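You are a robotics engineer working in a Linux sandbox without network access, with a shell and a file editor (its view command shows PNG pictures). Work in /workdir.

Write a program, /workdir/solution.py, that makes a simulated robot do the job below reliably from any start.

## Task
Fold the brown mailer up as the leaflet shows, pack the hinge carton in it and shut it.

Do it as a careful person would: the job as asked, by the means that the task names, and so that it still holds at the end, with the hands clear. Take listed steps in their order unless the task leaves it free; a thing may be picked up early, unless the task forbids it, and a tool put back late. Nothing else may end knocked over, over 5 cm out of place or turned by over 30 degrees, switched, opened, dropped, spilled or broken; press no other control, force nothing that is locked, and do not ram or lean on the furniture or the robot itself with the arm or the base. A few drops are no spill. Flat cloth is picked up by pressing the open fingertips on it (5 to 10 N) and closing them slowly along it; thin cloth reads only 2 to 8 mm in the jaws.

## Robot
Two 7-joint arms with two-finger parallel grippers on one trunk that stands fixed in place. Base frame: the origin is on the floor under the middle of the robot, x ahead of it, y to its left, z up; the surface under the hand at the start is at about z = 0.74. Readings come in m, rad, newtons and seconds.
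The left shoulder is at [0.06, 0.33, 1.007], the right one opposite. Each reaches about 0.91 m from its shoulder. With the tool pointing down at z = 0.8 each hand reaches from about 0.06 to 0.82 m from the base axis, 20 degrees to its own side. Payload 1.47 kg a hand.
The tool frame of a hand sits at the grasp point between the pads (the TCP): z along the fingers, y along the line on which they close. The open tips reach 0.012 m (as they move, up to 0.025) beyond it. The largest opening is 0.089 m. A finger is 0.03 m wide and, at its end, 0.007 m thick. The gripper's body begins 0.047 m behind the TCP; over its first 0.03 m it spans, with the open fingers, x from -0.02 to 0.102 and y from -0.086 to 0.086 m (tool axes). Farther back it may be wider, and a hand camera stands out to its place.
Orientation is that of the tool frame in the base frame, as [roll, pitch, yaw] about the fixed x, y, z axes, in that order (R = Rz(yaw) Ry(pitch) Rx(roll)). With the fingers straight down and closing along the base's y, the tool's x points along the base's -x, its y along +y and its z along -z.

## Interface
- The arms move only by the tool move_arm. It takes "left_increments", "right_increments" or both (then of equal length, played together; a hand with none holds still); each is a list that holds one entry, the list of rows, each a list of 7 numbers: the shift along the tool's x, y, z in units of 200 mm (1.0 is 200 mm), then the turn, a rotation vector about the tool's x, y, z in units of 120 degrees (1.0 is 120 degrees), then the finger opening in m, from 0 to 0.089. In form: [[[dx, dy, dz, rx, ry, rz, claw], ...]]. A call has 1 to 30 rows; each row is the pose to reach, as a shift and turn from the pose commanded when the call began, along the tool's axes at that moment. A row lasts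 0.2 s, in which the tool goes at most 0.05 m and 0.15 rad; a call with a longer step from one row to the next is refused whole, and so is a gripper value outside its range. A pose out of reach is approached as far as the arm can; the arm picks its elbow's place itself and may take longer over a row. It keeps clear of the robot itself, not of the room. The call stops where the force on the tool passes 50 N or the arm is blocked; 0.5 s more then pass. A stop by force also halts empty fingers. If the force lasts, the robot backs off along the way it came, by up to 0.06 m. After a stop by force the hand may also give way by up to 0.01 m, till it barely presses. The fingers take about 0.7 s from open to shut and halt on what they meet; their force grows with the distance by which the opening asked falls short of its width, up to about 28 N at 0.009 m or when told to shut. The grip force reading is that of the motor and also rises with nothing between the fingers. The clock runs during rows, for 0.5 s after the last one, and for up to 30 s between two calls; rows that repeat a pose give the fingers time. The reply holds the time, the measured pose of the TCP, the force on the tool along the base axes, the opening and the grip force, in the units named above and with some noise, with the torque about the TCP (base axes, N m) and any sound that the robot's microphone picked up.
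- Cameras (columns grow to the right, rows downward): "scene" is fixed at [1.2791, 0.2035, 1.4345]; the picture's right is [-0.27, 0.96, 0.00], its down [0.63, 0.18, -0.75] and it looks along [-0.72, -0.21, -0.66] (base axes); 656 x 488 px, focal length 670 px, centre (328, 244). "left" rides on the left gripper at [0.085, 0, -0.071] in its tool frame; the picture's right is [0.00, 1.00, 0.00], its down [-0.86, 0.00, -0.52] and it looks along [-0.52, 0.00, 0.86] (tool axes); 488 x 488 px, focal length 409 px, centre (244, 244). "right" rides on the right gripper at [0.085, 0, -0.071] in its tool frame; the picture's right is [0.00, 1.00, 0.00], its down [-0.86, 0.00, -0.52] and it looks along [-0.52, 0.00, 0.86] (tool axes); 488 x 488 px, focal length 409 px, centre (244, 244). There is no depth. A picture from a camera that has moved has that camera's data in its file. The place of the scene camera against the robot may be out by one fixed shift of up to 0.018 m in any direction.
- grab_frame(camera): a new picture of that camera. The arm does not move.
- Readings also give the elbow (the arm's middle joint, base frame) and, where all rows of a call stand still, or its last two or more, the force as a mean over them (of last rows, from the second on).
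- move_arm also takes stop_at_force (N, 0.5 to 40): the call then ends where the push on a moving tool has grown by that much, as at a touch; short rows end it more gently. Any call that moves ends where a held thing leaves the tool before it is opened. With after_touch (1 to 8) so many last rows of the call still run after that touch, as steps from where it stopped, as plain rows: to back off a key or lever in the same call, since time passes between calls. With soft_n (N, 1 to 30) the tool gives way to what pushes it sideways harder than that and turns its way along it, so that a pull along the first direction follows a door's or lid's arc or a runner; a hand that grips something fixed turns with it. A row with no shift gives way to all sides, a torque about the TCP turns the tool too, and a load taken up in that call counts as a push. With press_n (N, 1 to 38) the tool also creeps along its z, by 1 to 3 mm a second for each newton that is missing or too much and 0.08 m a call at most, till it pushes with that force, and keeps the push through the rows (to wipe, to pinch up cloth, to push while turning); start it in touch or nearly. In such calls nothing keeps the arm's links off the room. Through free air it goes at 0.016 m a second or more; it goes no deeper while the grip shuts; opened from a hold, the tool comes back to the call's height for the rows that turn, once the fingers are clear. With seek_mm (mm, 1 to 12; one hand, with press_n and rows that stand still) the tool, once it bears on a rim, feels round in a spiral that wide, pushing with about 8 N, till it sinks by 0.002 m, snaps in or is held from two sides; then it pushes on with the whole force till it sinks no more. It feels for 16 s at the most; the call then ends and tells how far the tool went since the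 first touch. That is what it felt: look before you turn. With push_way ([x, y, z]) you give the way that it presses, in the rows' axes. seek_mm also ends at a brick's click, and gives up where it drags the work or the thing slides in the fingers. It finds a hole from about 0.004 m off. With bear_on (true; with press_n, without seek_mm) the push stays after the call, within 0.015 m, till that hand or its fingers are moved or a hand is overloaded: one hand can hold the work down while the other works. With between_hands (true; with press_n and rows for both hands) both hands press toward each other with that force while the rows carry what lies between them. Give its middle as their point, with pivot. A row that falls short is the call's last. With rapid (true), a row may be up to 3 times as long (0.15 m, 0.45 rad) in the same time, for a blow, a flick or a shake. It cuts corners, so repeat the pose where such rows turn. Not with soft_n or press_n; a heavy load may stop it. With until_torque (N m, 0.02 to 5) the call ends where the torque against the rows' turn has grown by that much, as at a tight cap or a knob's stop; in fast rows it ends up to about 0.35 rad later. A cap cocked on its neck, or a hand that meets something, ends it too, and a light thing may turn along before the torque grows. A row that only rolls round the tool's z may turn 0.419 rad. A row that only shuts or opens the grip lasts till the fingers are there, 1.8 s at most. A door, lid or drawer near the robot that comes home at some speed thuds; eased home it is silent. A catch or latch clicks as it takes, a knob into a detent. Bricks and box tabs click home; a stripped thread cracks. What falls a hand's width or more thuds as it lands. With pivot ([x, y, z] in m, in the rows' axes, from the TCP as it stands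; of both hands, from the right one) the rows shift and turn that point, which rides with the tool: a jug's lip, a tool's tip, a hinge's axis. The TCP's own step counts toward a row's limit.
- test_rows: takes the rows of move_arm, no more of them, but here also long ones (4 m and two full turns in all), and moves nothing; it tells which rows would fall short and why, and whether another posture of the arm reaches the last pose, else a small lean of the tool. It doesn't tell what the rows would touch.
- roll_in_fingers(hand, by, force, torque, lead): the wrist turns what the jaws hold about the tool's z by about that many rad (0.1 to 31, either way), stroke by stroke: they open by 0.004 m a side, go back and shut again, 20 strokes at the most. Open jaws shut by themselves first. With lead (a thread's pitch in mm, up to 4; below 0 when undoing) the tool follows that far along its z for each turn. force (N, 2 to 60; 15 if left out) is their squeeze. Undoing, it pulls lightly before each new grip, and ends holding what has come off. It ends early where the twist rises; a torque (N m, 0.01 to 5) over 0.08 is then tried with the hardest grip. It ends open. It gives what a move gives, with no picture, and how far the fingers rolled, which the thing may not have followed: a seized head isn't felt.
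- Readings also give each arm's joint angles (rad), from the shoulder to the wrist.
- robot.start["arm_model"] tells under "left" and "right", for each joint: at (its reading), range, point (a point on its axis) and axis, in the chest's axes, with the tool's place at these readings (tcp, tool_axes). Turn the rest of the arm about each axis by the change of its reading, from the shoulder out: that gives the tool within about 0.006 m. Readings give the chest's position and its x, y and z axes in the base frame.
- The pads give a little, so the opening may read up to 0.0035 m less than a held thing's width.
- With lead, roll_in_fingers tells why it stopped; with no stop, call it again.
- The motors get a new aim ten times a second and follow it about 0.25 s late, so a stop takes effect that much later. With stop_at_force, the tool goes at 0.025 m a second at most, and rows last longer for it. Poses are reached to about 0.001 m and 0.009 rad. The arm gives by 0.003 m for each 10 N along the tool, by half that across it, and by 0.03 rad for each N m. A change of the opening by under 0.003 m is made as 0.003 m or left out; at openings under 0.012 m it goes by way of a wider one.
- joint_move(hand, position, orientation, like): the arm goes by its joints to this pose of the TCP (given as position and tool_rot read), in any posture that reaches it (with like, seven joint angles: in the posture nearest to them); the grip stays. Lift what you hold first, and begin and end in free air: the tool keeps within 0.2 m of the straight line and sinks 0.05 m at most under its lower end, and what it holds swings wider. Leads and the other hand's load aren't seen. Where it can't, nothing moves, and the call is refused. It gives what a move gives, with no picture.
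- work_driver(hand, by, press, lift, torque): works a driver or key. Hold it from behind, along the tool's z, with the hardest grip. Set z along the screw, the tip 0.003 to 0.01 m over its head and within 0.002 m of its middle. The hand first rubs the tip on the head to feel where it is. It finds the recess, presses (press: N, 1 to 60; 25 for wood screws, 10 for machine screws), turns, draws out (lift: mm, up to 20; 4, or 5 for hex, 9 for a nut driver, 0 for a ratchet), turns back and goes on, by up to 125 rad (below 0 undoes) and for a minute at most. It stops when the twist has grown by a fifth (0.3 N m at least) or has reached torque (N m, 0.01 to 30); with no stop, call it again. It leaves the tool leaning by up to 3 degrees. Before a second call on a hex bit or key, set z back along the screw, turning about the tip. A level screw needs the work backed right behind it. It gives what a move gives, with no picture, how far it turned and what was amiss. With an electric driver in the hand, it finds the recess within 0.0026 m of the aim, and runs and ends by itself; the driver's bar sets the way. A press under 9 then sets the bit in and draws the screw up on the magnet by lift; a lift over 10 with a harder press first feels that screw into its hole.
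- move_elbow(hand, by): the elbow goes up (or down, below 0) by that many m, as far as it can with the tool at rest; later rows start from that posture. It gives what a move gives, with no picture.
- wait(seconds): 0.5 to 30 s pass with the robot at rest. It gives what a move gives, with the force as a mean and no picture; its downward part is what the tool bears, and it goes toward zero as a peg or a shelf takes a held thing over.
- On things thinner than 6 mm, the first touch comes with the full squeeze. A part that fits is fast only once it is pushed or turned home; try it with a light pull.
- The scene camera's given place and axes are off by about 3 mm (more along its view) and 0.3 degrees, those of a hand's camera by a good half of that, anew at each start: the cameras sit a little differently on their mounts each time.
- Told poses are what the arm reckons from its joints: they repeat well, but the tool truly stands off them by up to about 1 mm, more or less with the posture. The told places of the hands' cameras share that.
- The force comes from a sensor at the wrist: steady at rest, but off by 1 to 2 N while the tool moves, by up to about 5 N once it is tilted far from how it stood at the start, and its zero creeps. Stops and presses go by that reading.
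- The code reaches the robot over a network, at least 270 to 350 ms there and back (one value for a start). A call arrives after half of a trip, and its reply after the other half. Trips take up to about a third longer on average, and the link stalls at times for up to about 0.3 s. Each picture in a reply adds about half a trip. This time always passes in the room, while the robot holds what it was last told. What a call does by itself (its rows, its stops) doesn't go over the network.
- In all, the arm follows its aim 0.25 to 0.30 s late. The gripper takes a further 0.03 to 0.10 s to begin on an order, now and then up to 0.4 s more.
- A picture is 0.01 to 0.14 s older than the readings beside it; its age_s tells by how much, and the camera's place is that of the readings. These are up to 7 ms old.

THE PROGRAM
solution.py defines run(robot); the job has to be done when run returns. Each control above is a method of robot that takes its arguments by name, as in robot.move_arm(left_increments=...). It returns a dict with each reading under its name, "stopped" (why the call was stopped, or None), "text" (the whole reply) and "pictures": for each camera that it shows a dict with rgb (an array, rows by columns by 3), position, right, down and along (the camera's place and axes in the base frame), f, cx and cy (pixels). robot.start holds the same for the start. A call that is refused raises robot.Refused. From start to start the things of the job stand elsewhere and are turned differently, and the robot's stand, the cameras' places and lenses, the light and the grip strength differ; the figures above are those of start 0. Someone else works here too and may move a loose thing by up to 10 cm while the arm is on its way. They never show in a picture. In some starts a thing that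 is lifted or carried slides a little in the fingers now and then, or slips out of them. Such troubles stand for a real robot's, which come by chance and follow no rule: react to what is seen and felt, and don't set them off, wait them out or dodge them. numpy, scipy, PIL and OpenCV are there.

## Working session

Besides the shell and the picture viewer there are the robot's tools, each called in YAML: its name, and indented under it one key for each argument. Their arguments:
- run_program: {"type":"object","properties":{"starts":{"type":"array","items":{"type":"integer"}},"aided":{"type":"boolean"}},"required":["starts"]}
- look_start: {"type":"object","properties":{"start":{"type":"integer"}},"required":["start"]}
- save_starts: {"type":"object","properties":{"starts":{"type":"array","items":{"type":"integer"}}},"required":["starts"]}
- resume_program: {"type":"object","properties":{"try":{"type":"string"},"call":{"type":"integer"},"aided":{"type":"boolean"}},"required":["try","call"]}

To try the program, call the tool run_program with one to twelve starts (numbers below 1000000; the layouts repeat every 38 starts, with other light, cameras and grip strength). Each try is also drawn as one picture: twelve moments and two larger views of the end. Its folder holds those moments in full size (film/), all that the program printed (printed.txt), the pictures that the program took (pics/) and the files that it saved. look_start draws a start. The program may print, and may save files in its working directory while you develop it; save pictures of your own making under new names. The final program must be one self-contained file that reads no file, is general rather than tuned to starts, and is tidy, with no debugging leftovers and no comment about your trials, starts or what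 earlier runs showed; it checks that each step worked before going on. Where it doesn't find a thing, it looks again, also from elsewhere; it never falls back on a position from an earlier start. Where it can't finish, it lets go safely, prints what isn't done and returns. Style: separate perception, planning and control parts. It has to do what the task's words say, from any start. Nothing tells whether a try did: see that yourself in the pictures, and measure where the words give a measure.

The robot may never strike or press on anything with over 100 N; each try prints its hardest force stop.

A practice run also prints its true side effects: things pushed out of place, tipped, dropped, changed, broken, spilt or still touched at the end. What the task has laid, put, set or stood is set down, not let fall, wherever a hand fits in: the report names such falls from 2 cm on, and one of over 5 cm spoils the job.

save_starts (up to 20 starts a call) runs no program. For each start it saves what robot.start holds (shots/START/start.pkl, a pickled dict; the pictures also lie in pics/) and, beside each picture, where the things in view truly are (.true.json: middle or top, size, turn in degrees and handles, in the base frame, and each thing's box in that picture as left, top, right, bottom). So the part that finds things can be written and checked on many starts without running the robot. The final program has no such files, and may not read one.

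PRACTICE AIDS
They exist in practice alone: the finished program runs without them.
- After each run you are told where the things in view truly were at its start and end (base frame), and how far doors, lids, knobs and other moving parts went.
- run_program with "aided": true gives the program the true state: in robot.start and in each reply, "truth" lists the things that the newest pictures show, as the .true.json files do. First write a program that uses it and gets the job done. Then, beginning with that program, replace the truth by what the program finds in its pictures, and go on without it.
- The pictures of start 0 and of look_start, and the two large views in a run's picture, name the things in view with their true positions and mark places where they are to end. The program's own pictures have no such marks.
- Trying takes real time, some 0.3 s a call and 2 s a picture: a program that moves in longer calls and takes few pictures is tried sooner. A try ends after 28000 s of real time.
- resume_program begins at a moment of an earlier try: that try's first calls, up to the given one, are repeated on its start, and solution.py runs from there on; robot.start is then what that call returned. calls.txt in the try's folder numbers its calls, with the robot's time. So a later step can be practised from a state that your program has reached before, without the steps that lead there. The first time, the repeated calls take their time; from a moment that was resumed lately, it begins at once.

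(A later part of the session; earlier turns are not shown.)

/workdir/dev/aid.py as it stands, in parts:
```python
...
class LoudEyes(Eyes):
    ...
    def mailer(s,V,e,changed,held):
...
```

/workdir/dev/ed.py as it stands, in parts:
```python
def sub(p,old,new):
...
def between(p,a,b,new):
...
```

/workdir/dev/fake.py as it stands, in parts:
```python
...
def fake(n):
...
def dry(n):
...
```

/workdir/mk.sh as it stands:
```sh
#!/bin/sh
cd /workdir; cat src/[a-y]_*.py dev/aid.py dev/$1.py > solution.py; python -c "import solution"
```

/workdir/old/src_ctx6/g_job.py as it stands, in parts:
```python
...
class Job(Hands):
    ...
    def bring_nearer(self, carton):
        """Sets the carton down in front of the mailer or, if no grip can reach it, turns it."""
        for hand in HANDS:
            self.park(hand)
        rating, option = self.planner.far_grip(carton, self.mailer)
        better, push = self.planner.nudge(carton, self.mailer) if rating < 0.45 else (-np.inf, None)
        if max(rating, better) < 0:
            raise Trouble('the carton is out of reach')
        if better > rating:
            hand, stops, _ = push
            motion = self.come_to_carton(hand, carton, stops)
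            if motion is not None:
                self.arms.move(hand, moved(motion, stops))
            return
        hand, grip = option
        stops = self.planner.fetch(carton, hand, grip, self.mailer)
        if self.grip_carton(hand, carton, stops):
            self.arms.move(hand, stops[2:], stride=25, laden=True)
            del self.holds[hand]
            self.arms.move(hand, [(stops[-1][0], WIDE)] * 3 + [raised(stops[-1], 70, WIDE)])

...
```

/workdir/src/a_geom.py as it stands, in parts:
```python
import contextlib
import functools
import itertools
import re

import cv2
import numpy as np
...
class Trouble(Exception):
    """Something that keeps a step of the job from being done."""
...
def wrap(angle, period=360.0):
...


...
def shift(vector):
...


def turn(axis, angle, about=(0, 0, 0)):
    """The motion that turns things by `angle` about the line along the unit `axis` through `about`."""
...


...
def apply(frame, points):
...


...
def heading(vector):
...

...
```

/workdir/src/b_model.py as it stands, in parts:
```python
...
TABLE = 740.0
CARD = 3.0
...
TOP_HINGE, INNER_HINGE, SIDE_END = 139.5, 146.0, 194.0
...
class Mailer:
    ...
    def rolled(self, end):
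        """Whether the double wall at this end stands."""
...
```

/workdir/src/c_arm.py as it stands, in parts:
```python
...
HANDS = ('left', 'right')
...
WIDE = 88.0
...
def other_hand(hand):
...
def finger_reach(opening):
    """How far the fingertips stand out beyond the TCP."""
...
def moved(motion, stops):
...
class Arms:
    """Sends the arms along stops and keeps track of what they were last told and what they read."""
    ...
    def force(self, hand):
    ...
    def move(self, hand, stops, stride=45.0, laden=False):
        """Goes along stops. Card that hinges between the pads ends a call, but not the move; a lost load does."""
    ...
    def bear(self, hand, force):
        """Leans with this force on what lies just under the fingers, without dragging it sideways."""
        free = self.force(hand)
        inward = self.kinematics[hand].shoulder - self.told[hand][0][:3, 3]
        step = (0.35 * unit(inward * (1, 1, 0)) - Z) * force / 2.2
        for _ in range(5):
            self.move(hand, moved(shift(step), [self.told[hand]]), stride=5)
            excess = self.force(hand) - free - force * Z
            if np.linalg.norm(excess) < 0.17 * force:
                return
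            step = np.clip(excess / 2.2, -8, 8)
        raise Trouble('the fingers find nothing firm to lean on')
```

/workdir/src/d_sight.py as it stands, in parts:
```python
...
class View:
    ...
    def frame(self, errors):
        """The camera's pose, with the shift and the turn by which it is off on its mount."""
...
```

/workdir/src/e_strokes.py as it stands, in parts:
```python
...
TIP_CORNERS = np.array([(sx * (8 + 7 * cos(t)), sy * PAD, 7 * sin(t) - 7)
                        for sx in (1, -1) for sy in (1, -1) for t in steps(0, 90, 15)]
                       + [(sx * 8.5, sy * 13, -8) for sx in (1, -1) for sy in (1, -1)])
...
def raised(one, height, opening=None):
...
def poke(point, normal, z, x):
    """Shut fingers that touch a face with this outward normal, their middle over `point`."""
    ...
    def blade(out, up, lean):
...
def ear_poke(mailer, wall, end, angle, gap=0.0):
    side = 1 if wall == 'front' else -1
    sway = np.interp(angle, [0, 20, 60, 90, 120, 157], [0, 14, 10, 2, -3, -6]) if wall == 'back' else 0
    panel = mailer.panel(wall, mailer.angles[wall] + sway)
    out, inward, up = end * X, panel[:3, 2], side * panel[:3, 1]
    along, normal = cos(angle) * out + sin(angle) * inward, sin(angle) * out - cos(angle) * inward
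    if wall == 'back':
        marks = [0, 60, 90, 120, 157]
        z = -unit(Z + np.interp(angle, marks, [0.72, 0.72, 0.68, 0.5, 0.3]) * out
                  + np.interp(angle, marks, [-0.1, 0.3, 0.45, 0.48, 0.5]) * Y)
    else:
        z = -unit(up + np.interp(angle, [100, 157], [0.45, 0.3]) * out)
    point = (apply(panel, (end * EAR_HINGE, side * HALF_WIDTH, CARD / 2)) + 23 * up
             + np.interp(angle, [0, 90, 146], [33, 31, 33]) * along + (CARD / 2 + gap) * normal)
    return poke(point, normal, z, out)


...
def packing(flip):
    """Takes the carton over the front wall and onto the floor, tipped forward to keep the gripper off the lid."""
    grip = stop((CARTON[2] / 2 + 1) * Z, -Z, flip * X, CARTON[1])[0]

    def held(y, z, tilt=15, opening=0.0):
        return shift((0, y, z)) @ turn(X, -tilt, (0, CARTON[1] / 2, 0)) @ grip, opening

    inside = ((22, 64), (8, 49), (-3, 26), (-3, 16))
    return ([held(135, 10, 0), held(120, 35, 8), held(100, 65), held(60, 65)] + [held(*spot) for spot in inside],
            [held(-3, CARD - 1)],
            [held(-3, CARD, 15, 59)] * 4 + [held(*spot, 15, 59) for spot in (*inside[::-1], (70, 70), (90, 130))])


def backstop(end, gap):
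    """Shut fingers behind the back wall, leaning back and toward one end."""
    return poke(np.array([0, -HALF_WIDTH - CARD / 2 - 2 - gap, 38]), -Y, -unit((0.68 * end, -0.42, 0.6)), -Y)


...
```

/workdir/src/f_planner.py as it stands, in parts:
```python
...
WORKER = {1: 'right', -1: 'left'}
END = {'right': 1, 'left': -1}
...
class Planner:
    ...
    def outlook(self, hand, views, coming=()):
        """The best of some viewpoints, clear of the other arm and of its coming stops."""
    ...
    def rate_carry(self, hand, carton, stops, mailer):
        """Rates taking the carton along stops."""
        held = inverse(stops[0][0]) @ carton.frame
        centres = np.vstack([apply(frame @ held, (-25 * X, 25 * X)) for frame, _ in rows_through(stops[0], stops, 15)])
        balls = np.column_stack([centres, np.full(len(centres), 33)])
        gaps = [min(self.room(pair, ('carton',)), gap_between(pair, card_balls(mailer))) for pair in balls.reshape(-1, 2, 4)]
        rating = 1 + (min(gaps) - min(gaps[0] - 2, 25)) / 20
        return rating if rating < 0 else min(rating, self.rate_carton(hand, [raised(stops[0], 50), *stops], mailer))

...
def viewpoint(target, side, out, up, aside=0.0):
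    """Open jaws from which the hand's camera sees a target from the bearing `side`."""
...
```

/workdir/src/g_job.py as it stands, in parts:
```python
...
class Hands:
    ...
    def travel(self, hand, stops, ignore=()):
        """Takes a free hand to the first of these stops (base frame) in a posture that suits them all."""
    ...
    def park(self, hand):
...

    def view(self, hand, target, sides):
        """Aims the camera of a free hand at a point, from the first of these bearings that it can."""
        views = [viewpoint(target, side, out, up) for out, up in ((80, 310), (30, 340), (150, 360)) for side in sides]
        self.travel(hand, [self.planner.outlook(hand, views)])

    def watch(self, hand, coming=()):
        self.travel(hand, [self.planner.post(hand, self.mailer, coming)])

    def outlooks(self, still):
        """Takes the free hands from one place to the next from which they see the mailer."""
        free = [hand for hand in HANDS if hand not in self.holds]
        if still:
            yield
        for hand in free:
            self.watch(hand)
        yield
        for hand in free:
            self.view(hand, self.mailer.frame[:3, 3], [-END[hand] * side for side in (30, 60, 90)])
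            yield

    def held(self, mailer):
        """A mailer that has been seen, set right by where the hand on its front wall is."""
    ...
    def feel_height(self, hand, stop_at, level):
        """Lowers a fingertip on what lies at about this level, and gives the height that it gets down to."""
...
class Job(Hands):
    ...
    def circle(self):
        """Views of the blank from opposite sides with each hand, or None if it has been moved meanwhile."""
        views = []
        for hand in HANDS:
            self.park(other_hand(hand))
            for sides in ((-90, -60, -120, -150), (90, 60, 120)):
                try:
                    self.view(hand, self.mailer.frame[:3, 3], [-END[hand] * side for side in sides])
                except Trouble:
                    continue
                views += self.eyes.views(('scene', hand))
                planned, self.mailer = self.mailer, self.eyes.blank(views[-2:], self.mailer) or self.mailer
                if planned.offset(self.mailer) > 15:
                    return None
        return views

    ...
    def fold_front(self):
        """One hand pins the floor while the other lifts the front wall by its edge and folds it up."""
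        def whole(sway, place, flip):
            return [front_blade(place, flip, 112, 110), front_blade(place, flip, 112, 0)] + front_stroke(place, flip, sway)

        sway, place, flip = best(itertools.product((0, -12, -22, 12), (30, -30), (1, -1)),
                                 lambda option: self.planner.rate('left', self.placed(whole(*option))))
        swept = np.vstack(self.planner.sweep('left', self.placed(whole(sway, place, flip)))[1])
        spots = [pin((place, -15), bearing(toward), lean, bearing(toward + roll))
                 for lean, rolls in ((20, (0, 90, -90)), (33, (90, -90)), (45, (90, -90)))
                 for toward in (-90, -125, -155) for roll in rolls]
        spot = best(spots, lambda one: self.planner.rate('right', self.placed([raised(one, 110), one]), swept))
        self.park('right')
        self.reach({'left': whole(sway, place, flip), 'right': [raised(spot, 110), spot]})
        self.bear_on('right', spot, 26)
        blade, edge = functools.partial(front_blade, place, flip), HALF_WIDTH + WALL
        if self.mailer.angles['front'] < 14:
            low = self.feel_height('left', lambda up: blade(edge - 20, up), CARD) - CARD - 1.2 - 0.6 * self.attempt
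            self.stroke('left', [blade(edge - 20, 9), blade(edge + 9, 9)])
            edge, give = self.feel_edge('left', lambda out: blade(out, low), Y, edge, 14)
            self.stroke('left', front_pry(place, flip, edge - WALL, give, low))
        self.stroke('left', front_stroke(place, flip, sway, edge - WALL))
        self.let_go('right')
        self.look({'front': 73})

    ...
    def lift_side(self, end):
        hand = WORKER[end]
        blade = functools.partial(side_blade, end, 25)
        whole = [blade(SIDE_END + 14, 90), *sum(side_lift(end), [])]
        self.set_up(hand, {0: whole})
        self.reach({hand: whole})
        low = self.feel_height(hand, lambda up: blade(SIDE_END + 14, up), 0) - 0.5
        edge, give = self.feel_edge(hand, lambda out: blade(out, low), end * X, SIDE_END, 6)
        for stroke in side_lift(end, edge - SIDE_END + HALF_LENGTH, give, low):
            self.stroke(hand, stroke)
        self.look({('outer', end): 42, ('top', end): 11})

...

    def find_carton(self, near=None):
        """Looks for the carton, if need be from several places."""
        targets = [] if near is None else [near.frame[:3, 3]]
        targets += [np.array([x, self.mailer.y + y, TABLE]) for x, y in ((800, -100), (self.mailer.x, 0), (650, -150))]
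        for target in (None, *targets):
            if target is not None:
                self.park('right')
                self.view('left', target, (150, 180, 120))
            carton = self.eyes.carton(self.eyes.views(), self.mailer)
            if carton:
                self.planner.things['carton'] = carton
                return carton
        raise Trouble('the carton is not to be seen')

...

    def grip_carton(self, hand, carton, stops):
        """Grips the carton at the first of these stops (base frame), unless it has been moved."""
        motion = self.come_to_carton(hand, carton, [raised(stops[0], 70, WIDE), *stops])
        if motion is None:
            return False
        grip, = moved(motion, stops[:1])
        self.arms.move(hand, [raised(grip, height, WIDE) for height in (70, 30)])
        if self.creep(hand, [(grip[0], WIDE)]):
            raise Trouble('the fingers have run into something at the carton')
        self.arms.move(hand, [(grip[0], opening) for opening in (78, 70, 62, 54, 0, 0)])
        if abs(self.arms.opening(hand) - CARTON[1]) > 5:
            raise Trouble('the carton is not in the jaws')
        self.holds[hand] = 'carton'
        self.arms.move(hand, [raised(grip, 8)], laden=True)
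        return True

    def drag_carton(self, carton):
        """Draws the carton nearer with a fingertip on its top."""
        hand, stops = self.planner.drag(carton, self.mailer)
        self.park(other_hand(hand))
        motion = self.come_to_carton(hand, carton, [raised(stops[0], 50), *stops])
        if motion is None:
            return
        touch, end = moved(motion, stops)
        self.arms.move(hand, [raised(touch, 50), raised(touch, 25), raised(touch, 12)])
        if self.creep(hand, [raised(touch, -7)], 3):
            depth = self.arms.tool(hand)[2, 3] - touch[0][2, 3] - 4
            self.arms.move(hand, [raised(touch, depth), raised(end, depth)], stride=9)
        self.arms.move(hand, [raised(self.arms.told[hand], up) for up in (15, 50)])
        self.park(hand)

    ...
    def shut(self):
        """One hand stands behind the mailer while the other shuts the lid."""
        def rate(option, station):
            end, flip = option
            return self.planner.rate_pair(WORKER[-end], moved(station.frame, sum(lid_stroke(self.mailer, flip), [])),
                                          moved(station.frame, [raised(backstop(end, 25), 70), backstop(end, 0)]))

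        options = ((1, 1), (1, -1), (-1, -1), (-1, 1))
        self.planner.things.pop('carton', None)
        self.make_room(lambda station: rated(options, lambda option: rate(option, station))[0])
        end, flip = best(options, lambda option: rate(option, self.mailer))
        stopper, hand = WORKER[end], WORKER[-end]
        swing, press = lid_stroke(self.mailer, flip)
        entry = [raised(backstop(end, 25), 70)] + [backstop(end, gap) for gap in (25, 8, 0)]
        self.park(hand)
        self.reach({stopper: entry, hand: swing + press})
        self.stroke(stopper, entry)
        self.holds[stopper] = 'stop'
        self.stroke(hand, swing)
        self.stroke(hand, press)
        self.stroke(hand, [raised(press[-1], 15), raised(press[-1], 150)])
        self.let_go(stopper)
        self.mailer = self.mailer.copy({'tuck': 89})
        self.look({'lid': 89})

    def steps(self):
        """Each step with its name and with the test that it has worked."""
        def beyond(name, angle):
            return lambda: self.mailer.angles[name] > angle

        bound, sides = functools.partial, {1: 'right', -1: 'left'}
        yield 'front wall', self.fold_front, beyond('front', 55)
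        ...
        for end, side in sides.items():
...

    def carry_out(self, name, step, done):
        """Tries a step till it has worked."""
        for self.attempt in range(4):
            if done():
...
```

```bash
cd /workdir && python - <<'E'
exec(open('dev/ed.py').read())
J='src/g_job.py'; S='src/e_strokes.py'
between(J,"    def view(self","    def watch(",'''    def view(self, hand, target, sides):
        """Aims the camera of a free hand at a point from one of these bearings, and tells whether it could."""
        views = [viewpoint(target, side, out, up) for out, up in ((80, 310), (30, 340), (150, 360), (300, 280)) for side in sides]
        with contextlib.suppress(Trouble):
            self.travel(hand, [self.planner.outlook(hand, views)])
            return True
        return False

''')
sub(J,"""            self.view(hand, self.mailer.frame[:3, 3], [-END[hand] * side for side in (30, 60, 90)])
            yield
""","""            if self.view(hand, self.mailer.frame[:3, 3], [-END[hand] * side for side in (30, 60, 90)]):
                yield
""")
sub(J,"""                try:
                    self.view(hand, self.mailer.frame[:3, 3], [-END[hand] * side for side in sides])
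                except Trouble:
                    continue
""","""                if not self.view(hand, self.mailer.frame[:3, 3], [-END[hand] * side for side in sides]):
                    continue
""")
between(J,"    def find_carton(","    def grip_carton(",'''    def find_carton(self, hands=HANDS):
        """Looks for the carton, if need be with these hands from several places."""
        def outlooks():
            yield
            last = [self.planner.things['carton'].frame[:3, 3]] if 'carton' in self.planner.things else []
            around = [self.mailer.frame[:3, 3] + (x, y, 0) for x, y in ((300, -100), (0, 0), (150, -150))]
            for target, hand in itertools.product(last + around, hands):
                self.park(other_hand(hand))
                if self.view(hand, target, (180, 150, 210, 120)):
                    yield

        for _ in outlooks():
            carton = self.eyes.carton(self.eyes.views(), self.mailer)
            if carton:
                self.planner.things['carton'] = carton
                return carton
        raise Trouble('the carton is not to be seen')

    def come_to_carton(self, hand, carton, stops):
        """Takes a hand over the first of these stops (base frame), and gives the carton's motion if that is slight."""
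        stops = [raised(stops[0], 70, WIDE), *stops]
        self.travel(hand, stops, ('carton',))
        seen = self.find_carton([hand])
        yaw = wrap(heading(seen.frame[:3, 0]) - heading(carton.frame[:3, 0]), 180)
        way = seen.frame[:3, 3] - carton.frame[:3, 3]
        if np.linalg.norm(way) + abs(yaw) > 25:
            return None
        self.travel(hand, stops, ('carton',))
        return shift(way) @ turn(Z, yaw, carton.frame[:3, 3])

''')
sub(J,"self.come_to_carton(hand, carton, [raised(stops[0], 70, WIDE), *stops])","self.come_to_carton(hand, carton, stops)")
sub(J,"self.come_to_carton(hand, carton, [raised(stops[0], 50), *stops])","self.come_to_carton(hand, carton, stops)")
sub(J,"[raised(touch, 50), raised(touch, 25), raised(touch, 12)]","[raised(touch, up) for up in (70, 60, 50, 38, 25, 12)]")
sub(J,"low = self.feel_height(hand, lambda up: blade(SIDE_END + 14, up), 0) - 0.5","low = max(-1.2, self.feel_height(hand, lambda up: blade(SIDE_END + 14, up), 0) - 0.5)")
sub(J,"""        options = ((1, 1), (1, -1), (-1, -1), (-1, 1))
""","""        for step in self.flap_steps():
            self.carry_out(*step)
        options = ((1, 1), (1, -1), (-1, -1), (-1, 1))
""")
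sub(J,'''"""One hand stands behind the mailer while the other shuts the lid."""''','''"""Makes sure that the flaps are still folded; then one hand stands behind the mailer and the other shuts the lid."""''')
between(J,"    def steps(self)","    def carry_out(",'''    def beyond(self, name, angle):
        return lambda: self.mailer.angles[name] > angle

    def flap_steps(self):
        yield 'tuck', self.fold_tuck, self.beyond('tuck', 35)
        for end in (-1, 1):
            yield f'{WORKER[end]} wing', partial(self.fold_wing, end), self.beyond(('wing', end), 82)

    def steps(self):
        """Each step with its name and with the test that it has worked."""
        yield 'front wall', self.fold_front, self.beyond('front', 55)
        yield "back wall's crease", self.break_back, self.beyond('back', 17)
        yield 'back wall', self.fold_back, self.beyond('back', 55)
        for end, side in WORKER.items():
            for wall in ('back', 'front'):
                yield f'{side} {wall} ear', partial(self.fold_ear, wall, end), self.beyond((wall + ' ear', end), 72)
            yield f'{side} outer wall', partial(self.lift_side, end), self.beyond(('outer', end), 22)
        for end, side in WORKER.items():
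            yield f'{side} inner wall', partial(self.roll_side, end), lambda end=end: self.mailer.rolled(end)
        for end, side in WORKER.items():
            yield f'{side} tab', partial(self.seat_side, end), partial(self.seated, end)
        yield from self.flap_steps()
        yield 'packing', self.pack, self.packed
        yield 'shutting', self.shut, lambda: self.mailer.shut

''')
s=open(J).read().replace('functools.partial','partial').replace("for self.attempt in range(4)","for self.attempt in range(5)"); open(J,'w').write(s)
sub('src/a_geom.py',"import functools\nimport itertools\nimport re\n","import itertools\nimport re\nfrom functools import partial\n")
sub(S,"""    return poke(point, normal, z, out)
""","""    finger = poke(point, normal, z, out)
    lowest = apply(finger[0], TIP_CORNERS + finger_reach(0) * Z)[:, 2].min()
    return shift(max(0, 6 - lowest) / up[2] * up) @ finger[0], 0.0
""")
between(S,"    inside = ((22, 64)","\n\ndef backstop",'''    there = [held(135, 10, 0), held(120, 35, 8)] + [held(*spot) for spot in ((100, 65), (60, 65), (22, 64), (8, 49), (-3, 26), (-3, 16))]
    away = ([held(-3, CARD, 15, 59)] * 4 + [held(-3, 16, 15, 59), held(0, 31, 15, 59)] + [held(0, 31, 15, 20)] * 3
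            + [held(*spot, 15, 20) for spot in ((12, 49), (30, 64), (70, 75), (90, 130))])
    return there, [held(-3, CARD - 1)], away
''')
sub('src/c_arm.py',"""        for _ in range(5):
            self.move(hand, moved(shift(step), [self.told[hand]]), stride=5)
            excess = self.force(hand) - free - force * Z
            if np.linalg.norm(excess) < 0.17 * force:
""","""        for tolerance in (0.17, 0.17, 0.17, 0.17, 0.2, 0.25, 0.35):
            self.move(hand, moved(shift(step), [self.told[hand]]), stride=5)
            excess = self.force(hand) - free - force * Z
            if np.linalg.norm(excess) < tolerance * force:
""")
sub('src/f_planner.py',"[raised(stops[0], 50), *stops], mailer))","[raised(stops[0], 70, WIDE), *stops], mailer))")
E
grep -n functools src/*.py dev/aid.py; cat > dev/p14.py <<'E'
"""dry run: rows that bring a fingertip near the table fast"""
__name__='x'; exec(open('/workdir/dev/fake.py').read())
P=Arms.play; seen=set()
def play(s,h,rows,**o):
    last=s.told[h][0]; lo0=99
    for f,g in rows:
        C=TIP_CORNERS+np.sign(TIP_CORNERS)*(0,g/2,0)+finger_reach(g)*Z; lo=apply(f,C)[:,2].min()-TABLE; dz=last[2,3]-f[2,3]; last=f
        if lo<5 and dz>3 and 'stop_at_force' not in o:
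            key=(tuple(x.name for x in traceback.extract_stack() if x.name not in('stroke','move','play','<module>','dry','<lambda>')),round(lo),round(dz))
            if key not in seen: seen.add(key); print('\n',key,end='')
    return P(s,h,rows,**o)
Arms.play=play
dry(int(sys.argv[1]))
E
OMP_NUM_THREADS=1 python dev/p14.py 16
```

```text
src/a_geom.py:4:from functools import partial
survey t=16 [] [] 
 (('fold_front', 'bear_on'), 4, 12)
 (('fold_front',), 3, 36)
 (('fold_front',), -1, 10)
 (('fold_front',), 2, 17)
 (('break_back', 'bear_on'), 4, 12)
 (('fold_back', 'bear_on'), 4, 12)
 (('lift_side',), 0, 30)16 t=515 jumps 68 cpu 7 0(543, 54, 4) 1(480, 81, -90) 3(480, 91, -90) 16['drag r lean 45 [-95.  89.]', 'drag r lean 30 [-95.  89.]']
```

```bash
cd /workdir && (OMP_NUM_THREADS=1 python dev/fake.py $(seq 0 18) > /tmp/f1.txt 2>&1 & OMP_NUM_THREADS=1 python dev/fake.py $(seq 19 37) > /tmp/f2.txt 2>&1; wait); cat /tmp/f1.txt /tmp/f2.txt | sed 's/survey t=[0-9]* \[\] \[\]//' | cut -c1-250; ./mk.sh e18
```

```text
 0 t=525 jumps 70 cpu 10 0(587, 49, -4) 1(480, 81, -90) 3(480, 91, -90) 16['drag r lean 60 [-92.  91.]', 'drag r lean 30 [-92.  91.]', 'drag r lean 30 [-70.  69.]']
survey t=14 ['outlook:-inf'] [] 1 t=504 jumps 64 cpu 9 0(656, 236, -24) 1(480, 231, -90) 2(480, 231, -60) 3(480, 231, -90) 16['drag l lean 30 [-80. 103.]']
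 2 t=513 jumps 66 cpu 8 0(612, 33, -6) 1(480, 31, -90) 3(480, 41, -90) 16['drag r lean 45 [-106.   75.]', 'drag l lean 30 [-106.   75.]']
 3 t=518 jumps 68 cpu 8 0(590, -43, -10) 1(480, -13, -90) 3(520, -13, -105) 16(480, -13, -90)['drag r lean 30 [-67. 111.]', 'drag l lean 30 [-45.  75.]']
survey t=16 ['outlook:0.55'] [] 4 t=505 jumps 66 cpu 7 0(533, 128, -2) 1(480, 137, -75) 3(480, 137, -90) 16['drag l lean 30 [-122.   44.]']
survey t=16 ['outlook:0.05'] [] 5 t=512 jumps 69 cpu 8 0(514, 163, -28) 1(480, 187, -90) 2(480, 187, -75) 3(480, 187, -105) 16['drag r lean 30 [-92.  92.]']
 6 t=508 jumps 64 cpu 6 0(549, 71, 28) 1(480, 87, -90) 16['drag r lean 30 [-80. 102.]', 'drag r lean 30 [-80. 102.]']
 7 t=501 jumps 65 cpu 7 0(588, 42, -18) 1(480, 81, -90) 3(480, 91, -90) 16['drag r lean 45 [-111.   68.]']
survey t=14 ['outlook:-inf'] [] 8 t=519 jumps 70 cpu 8 0(583, 188, 5) 1(480, 181, -75) 3(480, 191, -90) 16['drag r lean 45 [-84.  99.]', 'drag r lean 30 [-84.  99.]']
 9 t=508 jumps 65 cpu 8 0(571, 79, 32) 1(480, 87, -90) 16['drag r lean 30 [-89.  95.]', 'drag r lean 30 [-87.  93.]']
 10 t=516 jumps 68 cpu 8 0(590, 70, -34) 1(480, 81, -90) 3(480, 91, -90) 16['drag r lean 30 [-82. 101.]', 'drag r lean 30 [-63.  78.]']
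survey t=14 ['outlook:-inf'] [] 11 t=525 jumps 69 cpu 13 0(536, 232, 28) 1(520, 231, -90) 2(480, 231, -60) 3(480, 241, -90) 16['drag l lean 45 [-88.  95.]', 'drag l lean 30 [-82.  95.]']
survey t=14 ['outlook:-inf'] [] 12 t=518 jumps 67 cpu 11 0(622, 167, -7) 1(480, 231, -105) 2(480, 231, -60) 3(480, 231, -90) 16['drag r lean 30 [-66. 112.]', 'drag l lean 30 [-66. 112.]']
 13 t=512 jumps 67 cpu 9 0(517, 46, -20) 1(480, 81, -90) 3(480, 91, -90) 16['drag r lean 45 [-110.   70.]', 'drag r lean 30 [-100.   64.]']
survey t=14 ['outlook:-inf'] [] 14 t=506 jumps 64 cpu 9 0(636, 238, -16) 1(480, 231, -105) 2(480, 231, -60) 3(480, 231, -90) 16['drag l lean 30 [-81. 102.]']
 15 t=505 jumps 66 cpu 9 0(444, 98, -31) 1(480, 131, -75) 3(480, 141, -90) 16['drag l lean 30 [-88.  96.]']
 16 t=515 jumps 68 cpu 8 0(543, 54, 4) 1(480, 81, -90) 3(480, 91, -90) 16['drag r lean 45 [-95.  89.]', 'drag r lean 30 [-95.  89.]']
 17 t=515 jumps 67 cpu 9 0(563, 32, 32) 1(480, 81, -90) 3(480, 91, -90) 16['drag r lean 45 [-106.   76.]', 'drag r lean 30 [-77.  55.]']
 18 t=506 jumps 67 cpu 8 0(503, 88, -24) 1(480, 131, -90) 3(480, 141, -90) 16['drag r lean 45 [-107.   74.]']
survey t=16 ['outlook:0.16'] [] 19 t=508 jumps 67 cpu 8 0(518, 156, 0) 1(480, 181, -75) 3(480, 191, -90) 16['drag l lean 30 [-66. 112.]']
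 20 t=515 jumps 67 cpu 7 0(567, 58, 5) 1(480, 81, -90) 3(480, 91, -90) 16['drag r lean 30 [-89.  95.]', 'drag r lean 30 [-69.  73.]']
survey t=16 ['outlook:0.25'] [] 21 t=507 jumps 67 cpu 7 0(525, 146, -4) 1(480, 181, -75) 3(480, 191, -90) 16['drag l lean 30 [-78. 104.]']
 22 t=518 jumps 68 cpu 8 0(590, 59, -32) 1(480, 82, -105) 2(480, 82, -90) 3(480, 92, -90) 16['drag r lean 30 [-85.  98.]', 'drag r lean 30 [-83.  96.]']
 23 t=517 jumps 68 cpu 7 0(557, 88, 4) 1(480, 81, -90) 3(480, 91, -90) 16['drag r lean 45 [-102.   81.]', 'drag r lean 30 [-70.  55.]']
 24 t=504 jumps 65 cpu 7 0(566, 59, 1) 1(480, 81, -90) 3(480, 91, -90) 16['drag r lean 45 [-113.   64.]']
survey t=14 ['outlook:-inf'] [] 25 t=531 jumps 72 cpu 10 0(651, 168, -33) 1(480, 184, -105) 2(480, 184, -75) 3(480, 194, -90) 9(480, 184, -90) 16['drag l lean 50 [-107.   74.]', 'drag l lean 30 [-66. 112.]']
 26 t=519 jumps 69 cpu 8 0(566, 87, -12) 1(480, 83, -90) 3(480, 93, -90) 9(480, 83, -90) 16['drag r lean 45 [-106.   76.]', 'drag r lean 30 [-68.  49.]']
 27 t=527 jumps 72 cpu 8 0(544, 103, -9) 1(480, 133, -75) 3(480, 143, -90) 9(480, 133, -90) 16['drag r lean 45 [-96.  87.]', 'drag r lean 30 [-90.  81.]']
 28 t=513 jumps 66 cpu 7 0(496, 2, -7) 1(480, 31, -90) 3(480, 41, -90) 16['drag r lean 30 [-79. 103.]', 'drag r lean 30 [-48.  63.]']
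survey t=14 ['outlook:-inf'] [] 29 t=516 jumps 68 cpu 8 0(611, 126, 1) 1(480, 131, -75) 3(480, 141, -90) 16['drag r lean 30 [-77. 105.]', 'drag l lean 30 [-77. 105.]']
 30 t=515 jumps 68 cpu 7 0(613, 53, -17) 1(480, 81, -90) 3(480, 91, -90) 16['drag l lean 30 [-60. 115.]', 'drag r lean 30 [-44.  84.]']
survey t=15 ['outlook:-inf'] [] 31 t=526 jumps 70 cpu 17 0(615, 117, -9) 1(480, 137, -105) 2(480, 137, -90) 16['drag:0.57', 'drag r lean 60 [-16.  53.]', 'drag r lean 60 [-93.  91.]', 'drag l lean 30 [-93.  91.]']
survey t=15 ['outlook:-inf'] [] 32 t=521 jumps 68 cpu 13 0(635, 216, -8) 1(480, 231, -105) 2(480, 231, -60) 3(480, 231, -90) 16['drag l lean 50 [-47. 121.]', 'drag l lean 30 [-114.   63.]']
 33 t=509 jumps 66 cpu 8 0(516, -19, -54) 1(480, 31, -90) 3(480, 41, -90) 16['drag r lean 30 [-36. 125.]', 'drag r lean 30 [-28.  97.]']
survey t=14 ['outlook:-inf'] [] 34 t=511 jumps 66 cpu 12 0(614, 223, 4) 1(480, 231, -60) 3(480, 231, -90) 16['drag l lean 45 [-91.  93.]', 'drag l lean 30 [-43. 123.]']
 35 t=516 jumps 68 cpu 9 0(592, 82, 7) 1(480, 81, -90) 3(480, 91, -90) 16['drag r lean 45 [-110.   70.]', 'drag r lean 30 [-104.   67.]']
 36 t=516 jumps 68 cpu 7 0(581, 5, -5) 1(480, 37, -90) 3(480, 47, -90) 9(480, 37, -90) 16['drag r lean 30 [-57. 117.]', 'drag r lean 30 [-40.  83.]']
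 37 t=517 jumps 68 cpu 8 0(580, -28, -31) 1(480, -14, -90) 3(480, -4, -90) 9(480, -14, -90) 16['drag r lean 30 [-111.   68.]', 'drag l lean 30 [-80.  49.]']
```

run_program:
  starts: [54,48,59,61,62,63,64,65,66,67,68,70]
  aided: true

```text
start 54: the program ran to its end; ended at 829 s after 395 calls; force stops 0; side effects: none; picture: runs/049_start54/film.png
truly, at the start (base frame, m): brown mailer middle [0.543, 0.054, 0.741], turned -176.0 degrees; hinge carton middle [0.849, -0.09, 0.753], turned -131.0 degrees; brown mailer inside top [0.543, 0.05, 0.743], turned -176.0 degrees; mailer leaflet middle [0.55, -0.304, 0.873], turned 180.0 degrees; brown mailer right lid wing middle [0.458, -0.105, 0.741], turned to 0.0 degrees (shut 90.0, open 0.0); brown mailer tuck flap middle [0.557, -0.17, 0.741], turned to -0.0 degrees (shut 90.0, open 0.0); brown mailer lid middle [0.553, -0.098, 0.741], turned to -0.0 degrees (shut 90.0, open 0.0); brown mailer right back ear middle [0.441, -0.029, 0.741], turned to 0.0 degrees (shut 90.0, open 0.0); brown mailer right front ear middle [0.431, 0.122, 0.741], turned to -0.0 degrees (shut 90.0, open 0.0); brown mailer back wall middle [0.548, -0.023, 0.741], turned to -0.0 degrees (shut 90.0, open 0.0); brown mailer front wall middle [0.538, 0.13, 0.741], turned to 0.0 degrees (shut 90.0, open 0.0); brown mailer right outer wall middle [0.429, 0.046, 0.741], turned to -0.0 degrees (shut 90.0, open 0.0); brown mailer right wall top middle [0.401, 0.045, 0.741], turned to -0.0 degrees (shut 90.0, open 0.0); brown mailer right inner wall middle [0.373, 0.043, 0.741], turned to 0.0 degrees (shut 90.0, open 0.0); brown mailer left lid wing middle [0.648, -0.093, 0.741], turned to 0.0 degrees (shut 90.0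, open 0.0); brown mailer left front ear middle [0.645, 0.136, 0.741], turned to -0.0 degrees (shut 90.0, open 0.0)
truly, at the end (base frame, m): mailer leaflet middle [0.55, -0.304, 0.873], turned 180.0 degrees; brown mailer right wall top middle [0.481, 0.173, 0.793], turned to 90.1 degrees (shut 90.0, open 0.0); brown mailer right outer wall middle [0.481, 0.176, 0.767], turned to 89.4 degrees (shut 90.0, open 0.0); brown mailer right lid wing middle [0.481, 0.163, 0.772], turned to 95.7 degrees (shut 90.0, open 0.0); brown mailer lid middle [0.481, 0.088, 0.791], turned to 90.8 degrees (shut 90.0, open 0.0)
truly, parts that move: brown mailer right lid wing turns from 90 (shut) to 0 (open) degrees: 0 at the start, -7.7 to 172 on the way, 95.7 at the end; brown mailer tuck flap turns from 90 (shut) to 0 (open) degrees: -0 at the start, -0 to 112.9 on the way, 88.8 at the end; brown mailer lid turns from 90 (shut) to 0 (open) degrees: -0 at the start, -1.8 to 90.8 on the way, 90.8 at the end; brown mailer right back ear turns from 90 (shut) to 0 (open) degrees: 0 at the start, -1.3 to 171.1 on the way, 89.4 at the end; brown mailer right front ear turns from 90 (shut) to 0 (open) degrees: -0 at the start, -0.6 to 171.8 on the way, 89.4 at the end; brown mailer back wall turns from 90 (shut) to 0 (open) degrees: -0 at the start, -0 to 129.9 on the way, 91.3 at the end; brown mailer front wall turns from 90 (shut) to 0 (open) degrees: 0 at the start, 0 to 132.9 on the way, 89.1 at the end; brown mailer right outer wall turns from 90 (shut) to 0 (open) degrees: -0 at the start, -0.2 to 90.5 on the way, 89.4 at the end
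DONE (480.3 87.1 -89.4) front=90 back=88 lid=93 tuck=89 fe+=91 be+=90 w+=94 o+=89 t+=91 i+=88 fe-=88 be-=88 w-=94 o-=89 t-=91 i-=88 []

start 48: the program ran to its end; ended at 843 s after 419 calls; force stops 1, the hardest at 50 N; side effects: none; picture: runs/049_start48/film.png
truly, at the start (base frame, m): brown mailer middle [0.59, 0.07, 0.742], turned 146.0 degrees; hinge carton middle [0.792, -0.078, 0.753], turned -49.0 degrees; brown mailer inside top [0.588, 0.067, 0.743], turned 146.0 degrees; mailer leaflet middle [0.55, -0.304, 0.873], turned 180.0 degrees; brown mailer right inner wall middle [0.449, 0.167, 0.742], turned to 0.0 degrees (shut 90.0, open 0.0); brown mailer right wall top middle [0.472, 0.151, 0.742], turned to 0.0 degrees (shut 90.0, open 0.0); brown mailer tuck flap middle [0.463, -0.115, 0.741], turned to -0.0 degrees (shut 90.0, open 0.0); brown mailer right outer wall middle [0.496, 0.135, 0.742], turned to 0.0 degrees (shut 90.0, open 0.0); brown mailer right front ear middle [0.544, 0.193, 0.741], turned to 0.0 degrees (shut 90.0, open 0.0); brown mailer right back ear middle [0.459, 0.068, 0.742], turned to 0.0 degrees (shut 90.0, open 0.0); brown mailer lid middle [0.504, -0.056, 0.741], turned to -0.0 degrees (shut 90.0, open 0.0); brown mailer left lid wing middle [0.582, -0.11, 0.742], turned to 0.0 degrees (shut 90.0, open 0.0); brown mailer right lid wing middle [0.425, -0.003, 0.741], turned to 0.0 degrees (shut 90.0, open 0.0); brown mailer front wall middle [0.633, 0.133, 0.742], turned to -0.0 degrees (shut 90.0, open 0.0); brown mailer back wall middle [0.546, 0.006, 0.741], turned to -0.0 degrees (shut 90.0, open 0.0); brown mailer left back ear middle [0.635, -0.053, 0.742], turned to 0.0 degrees (shut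 90.0, open 0.0)
truly, at the end (base frame, m): mailer leaflet middle [0.55, -0.304, 0.873], turned 180.0 degrees; brown mailer right wall top middle [0.488, 0.175, 0.793], turned to 88.0 degrees (shut 90.0, open 0.0); brown mailer right outer wall middle [0.488, 0.178, 0.767], turned to 89.4 degrees (shut 90.0, open 0.0); brown mailer right lid wing middle [0.489, 0.165, 0.774], turned to 93.6 degrees (shut 90.0, open 0.0); brown mailer lid middle [0.487, 0.089, 0.793], turned to 88.6 degrees (shut 90.0, open 0.0)
truly, parts that move: brown mailer right inner wall turns from 90 (shut) to 0 (open) degrees: 0 at the start, 0 to 104 on the way, 91.1 at the end; brown mailer right wall top turns from 90 (shut) to 0 (open) degrees: 0 at the start, 0 to 93 on the way, 88 at the end; brown mailer tuck flap turns from 90 (shut) to 0 (open) degrees: -0 at the start, -0 to 117.6 on the way, 91 at the end; brown mailer right outer wall turns from 90 (shut) to 0 (open) degrees: 0 at the start, -0.1 to 90.4 on the way, 89.4 at the end; brown mailer right front ear turns from 90 (shut) to 0 (open) degrees: 0 at the start, -1 to 172 on the way, 89.4 at the end; brown mailer right back ear turns from 90 (shut) to 0 (open) degrees: 0 at the start, -1.4 to 166.9 on the way, 89.4 at the end; brown mailer lid turns from 90 (shut) to 0 (open) degrees: -0 at the start, -1.6 to 88.6 on the way, 88.6 at the end; brown mailer left lid wing turns from 90 (shut) to 0 (open) degrees: 0 at the start, 0 to 172 on the way, 93.1 at the end
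DONE (486.7 89.8 -90.8) front=89 back=87 lid=93 tuck=89 fe+=88 be+=89 w+=96 o+=90 t+=91 i+=88 fe-=88 be-=88 w-=94 o-=89 t-=91 i-=88 ['Trouble with the right tab: stopped in row 4 (right hand): the force on the tool passed its limit at 50 N (the']

start 59: the program ran to its end; ended at 752 s after 380 calls; force stops 0; side effects: none; picture: runs/049_start59/film.png
truly, at the start (base frame, m): brown mailer middle [0.525, 0.146, 0.741], turned 176.0 degrees; hinge carton middle [0.766, 0.042, 0.753], turned 168.0 degrees; brown mailer inside top [0.525, 0.142, 0.743], turned 176.0 degrees; mailer leaflet middle [0.55, -0.204, 0.873], turned 180.0 degrees; brown mailer tuck flap middle [0.509, -0.077, 0.741], turned to -0.0 degrees (shut 90.0, open 0.0); brown mailer right lid wing middle [0.419, 0.0, 0.741], turned to 0.0 degrees (shut 90.0, open 0.0); brown mailer lid middle [0.515, -0.006, 0.741], turned to -0.0 degrees (shut 90.0, open 0.0); brown mailer left lid wing middle [0.61, -0.013, 0.741], turned to 0.0 degrees (shut 90.0, open 0.0); brown mailer right back ear middle [0.413, 0.078, 0.741], turned to 0.0 degrees (shut 90.0, open 0.0); brown mailer back wall middle [0.52, 0.069, 0.741], turned to -0.0 degrees (shut 90.0, open 0.0); brown mailer right front ear middle [0.423, 0.229, 0.741], turned to -0.0 degrees (shut 90.0, open 0.0); brown mailer right wall top middle [0.382, 0.156, 0.741], turned to -0.0 degrees (shut 90.0, open 0.0); brown mailer right inner wall middle [0.355, 0.158, 0.741], turned to 0.0 degrees (shut 90.0, open 0.0); brown mailer right outer wall middle [0.411, 0.154, 0.741], turned to -0.0 degrees (shut 90.0, open 0.0); brown mailer left back ear middle [0.627, 0.063, 0.741], turned to 0.0 degrees (shut 90.0, open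 0.0); brown mailer front wall middle [0.53, 0.223, 0.741], turned to 0.0 degrees (shut 90.0, open 0.0)
truly, at the end (base frame, m): brown mailer middle [0.486, 0.187, 0.741], turned 90.0 degrees; brown mailer right wall top middle [0.486, 0.272, 0.792], turned to 91.6 degrees (shut 90.0, open 0.0); brown mailer right lid wing middle [0.487, 0.262, 0.773], turned to 94.2 degrees (shut 90.0, open 0.0); brown mailer right outer wall middle [0.486, 0.275, 0.767], turned to 89.4 degrees (shut 90.0, open 0.0); brown mailer right inner wall middle [0.486, 0.268, 0.768], turned to 87.6 degrees (shut 90.0, open 0.0); mailer leaflet middle [0.55, -0.204, 0.873], turned 180.0 degrees; brown mailer lid middle [0.486, 0.187, 0.791], turned to 90.0 degrees (shut 90.0, open 0.0); brown mailer back wall middle [0.435, 0.187, 0.767], turned to 91.5 degrees (shut 90.0, open 0.0); brown mailer tuck flap middle [0.535, 0.187, 0.768], turned to 89.6 degrees (shut 90.0, open 0.0); brown mailer front wall middle [0.538, 0.187, 0.767], turned to 88.9 degrees (shut 90.0, open 0.0); brown mailer left wall top middle [0.486, 0.102, 0.793], turned to 89.6 degrees (shut 90.0, open 0.0); brown mailer left inner wall middle [0.486, 0.105, 0.768], turned to 89.6 degrees (shut 90.0, open 0.0); square brown tile middle [0.46, -0.635, 0.746], turned 0.0 degrees
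truly, parts that move: brown mailer tuck flap turns from 90 (shut) to 0 (open) degrees: -0 at the start, -0 to 112.7 on the way, 89.6 at the end; brown mailer right lid wing turns from 90 (shut) to 0 (open) degrees: 0 at the start, -8.9 to 172 on the way, 94.2 at the end; brown mailer lid turns from 90 (shut) to 0 (open) degrees: -0 at the start, -1.5 to 90 on the way, 90 at the end; brown mailer left lid wing turns from 90 (shut) to 0 (open) degrees: 0 at the start, 0 to 172 on the way, 93.7 at the end; brown mailer right back ear turns from 90 (shut) to 0 (open) degrees: 0 at the start, -1.3 to 167.8 on the way, 89.4 at the end; brown mailer back wall turns from 90 (shut) to 0 (open) degrees: -0 at the start, -0 to 122.6 on the way, 91.5 at the end; brown mailer right front ear turns from 90 (shut) to 0 (open) degrees: -0 at the start, -0.6 to 171.6 on the way, 89.4 at the end; brown mailer right wall top turns from 90 (shut) to 0 (open) degrees: -0 at the start, -0.1 to 99.4 on the way, 91.6 at the end
DONE (485.0 187.3 -89.9) front=89 back=88 lid=93 tuck=89 fe+=88 be+=91 w+=94 o+=89 t+=91 i+=88 fe-=88 be-=91 w-=90 o-=88 t-=91 i-=88 []

start 61: the program ran to its end; ended at 782 s after 381 calls; force stops 0; side effects: none; picture: runs/049_start61/film.png
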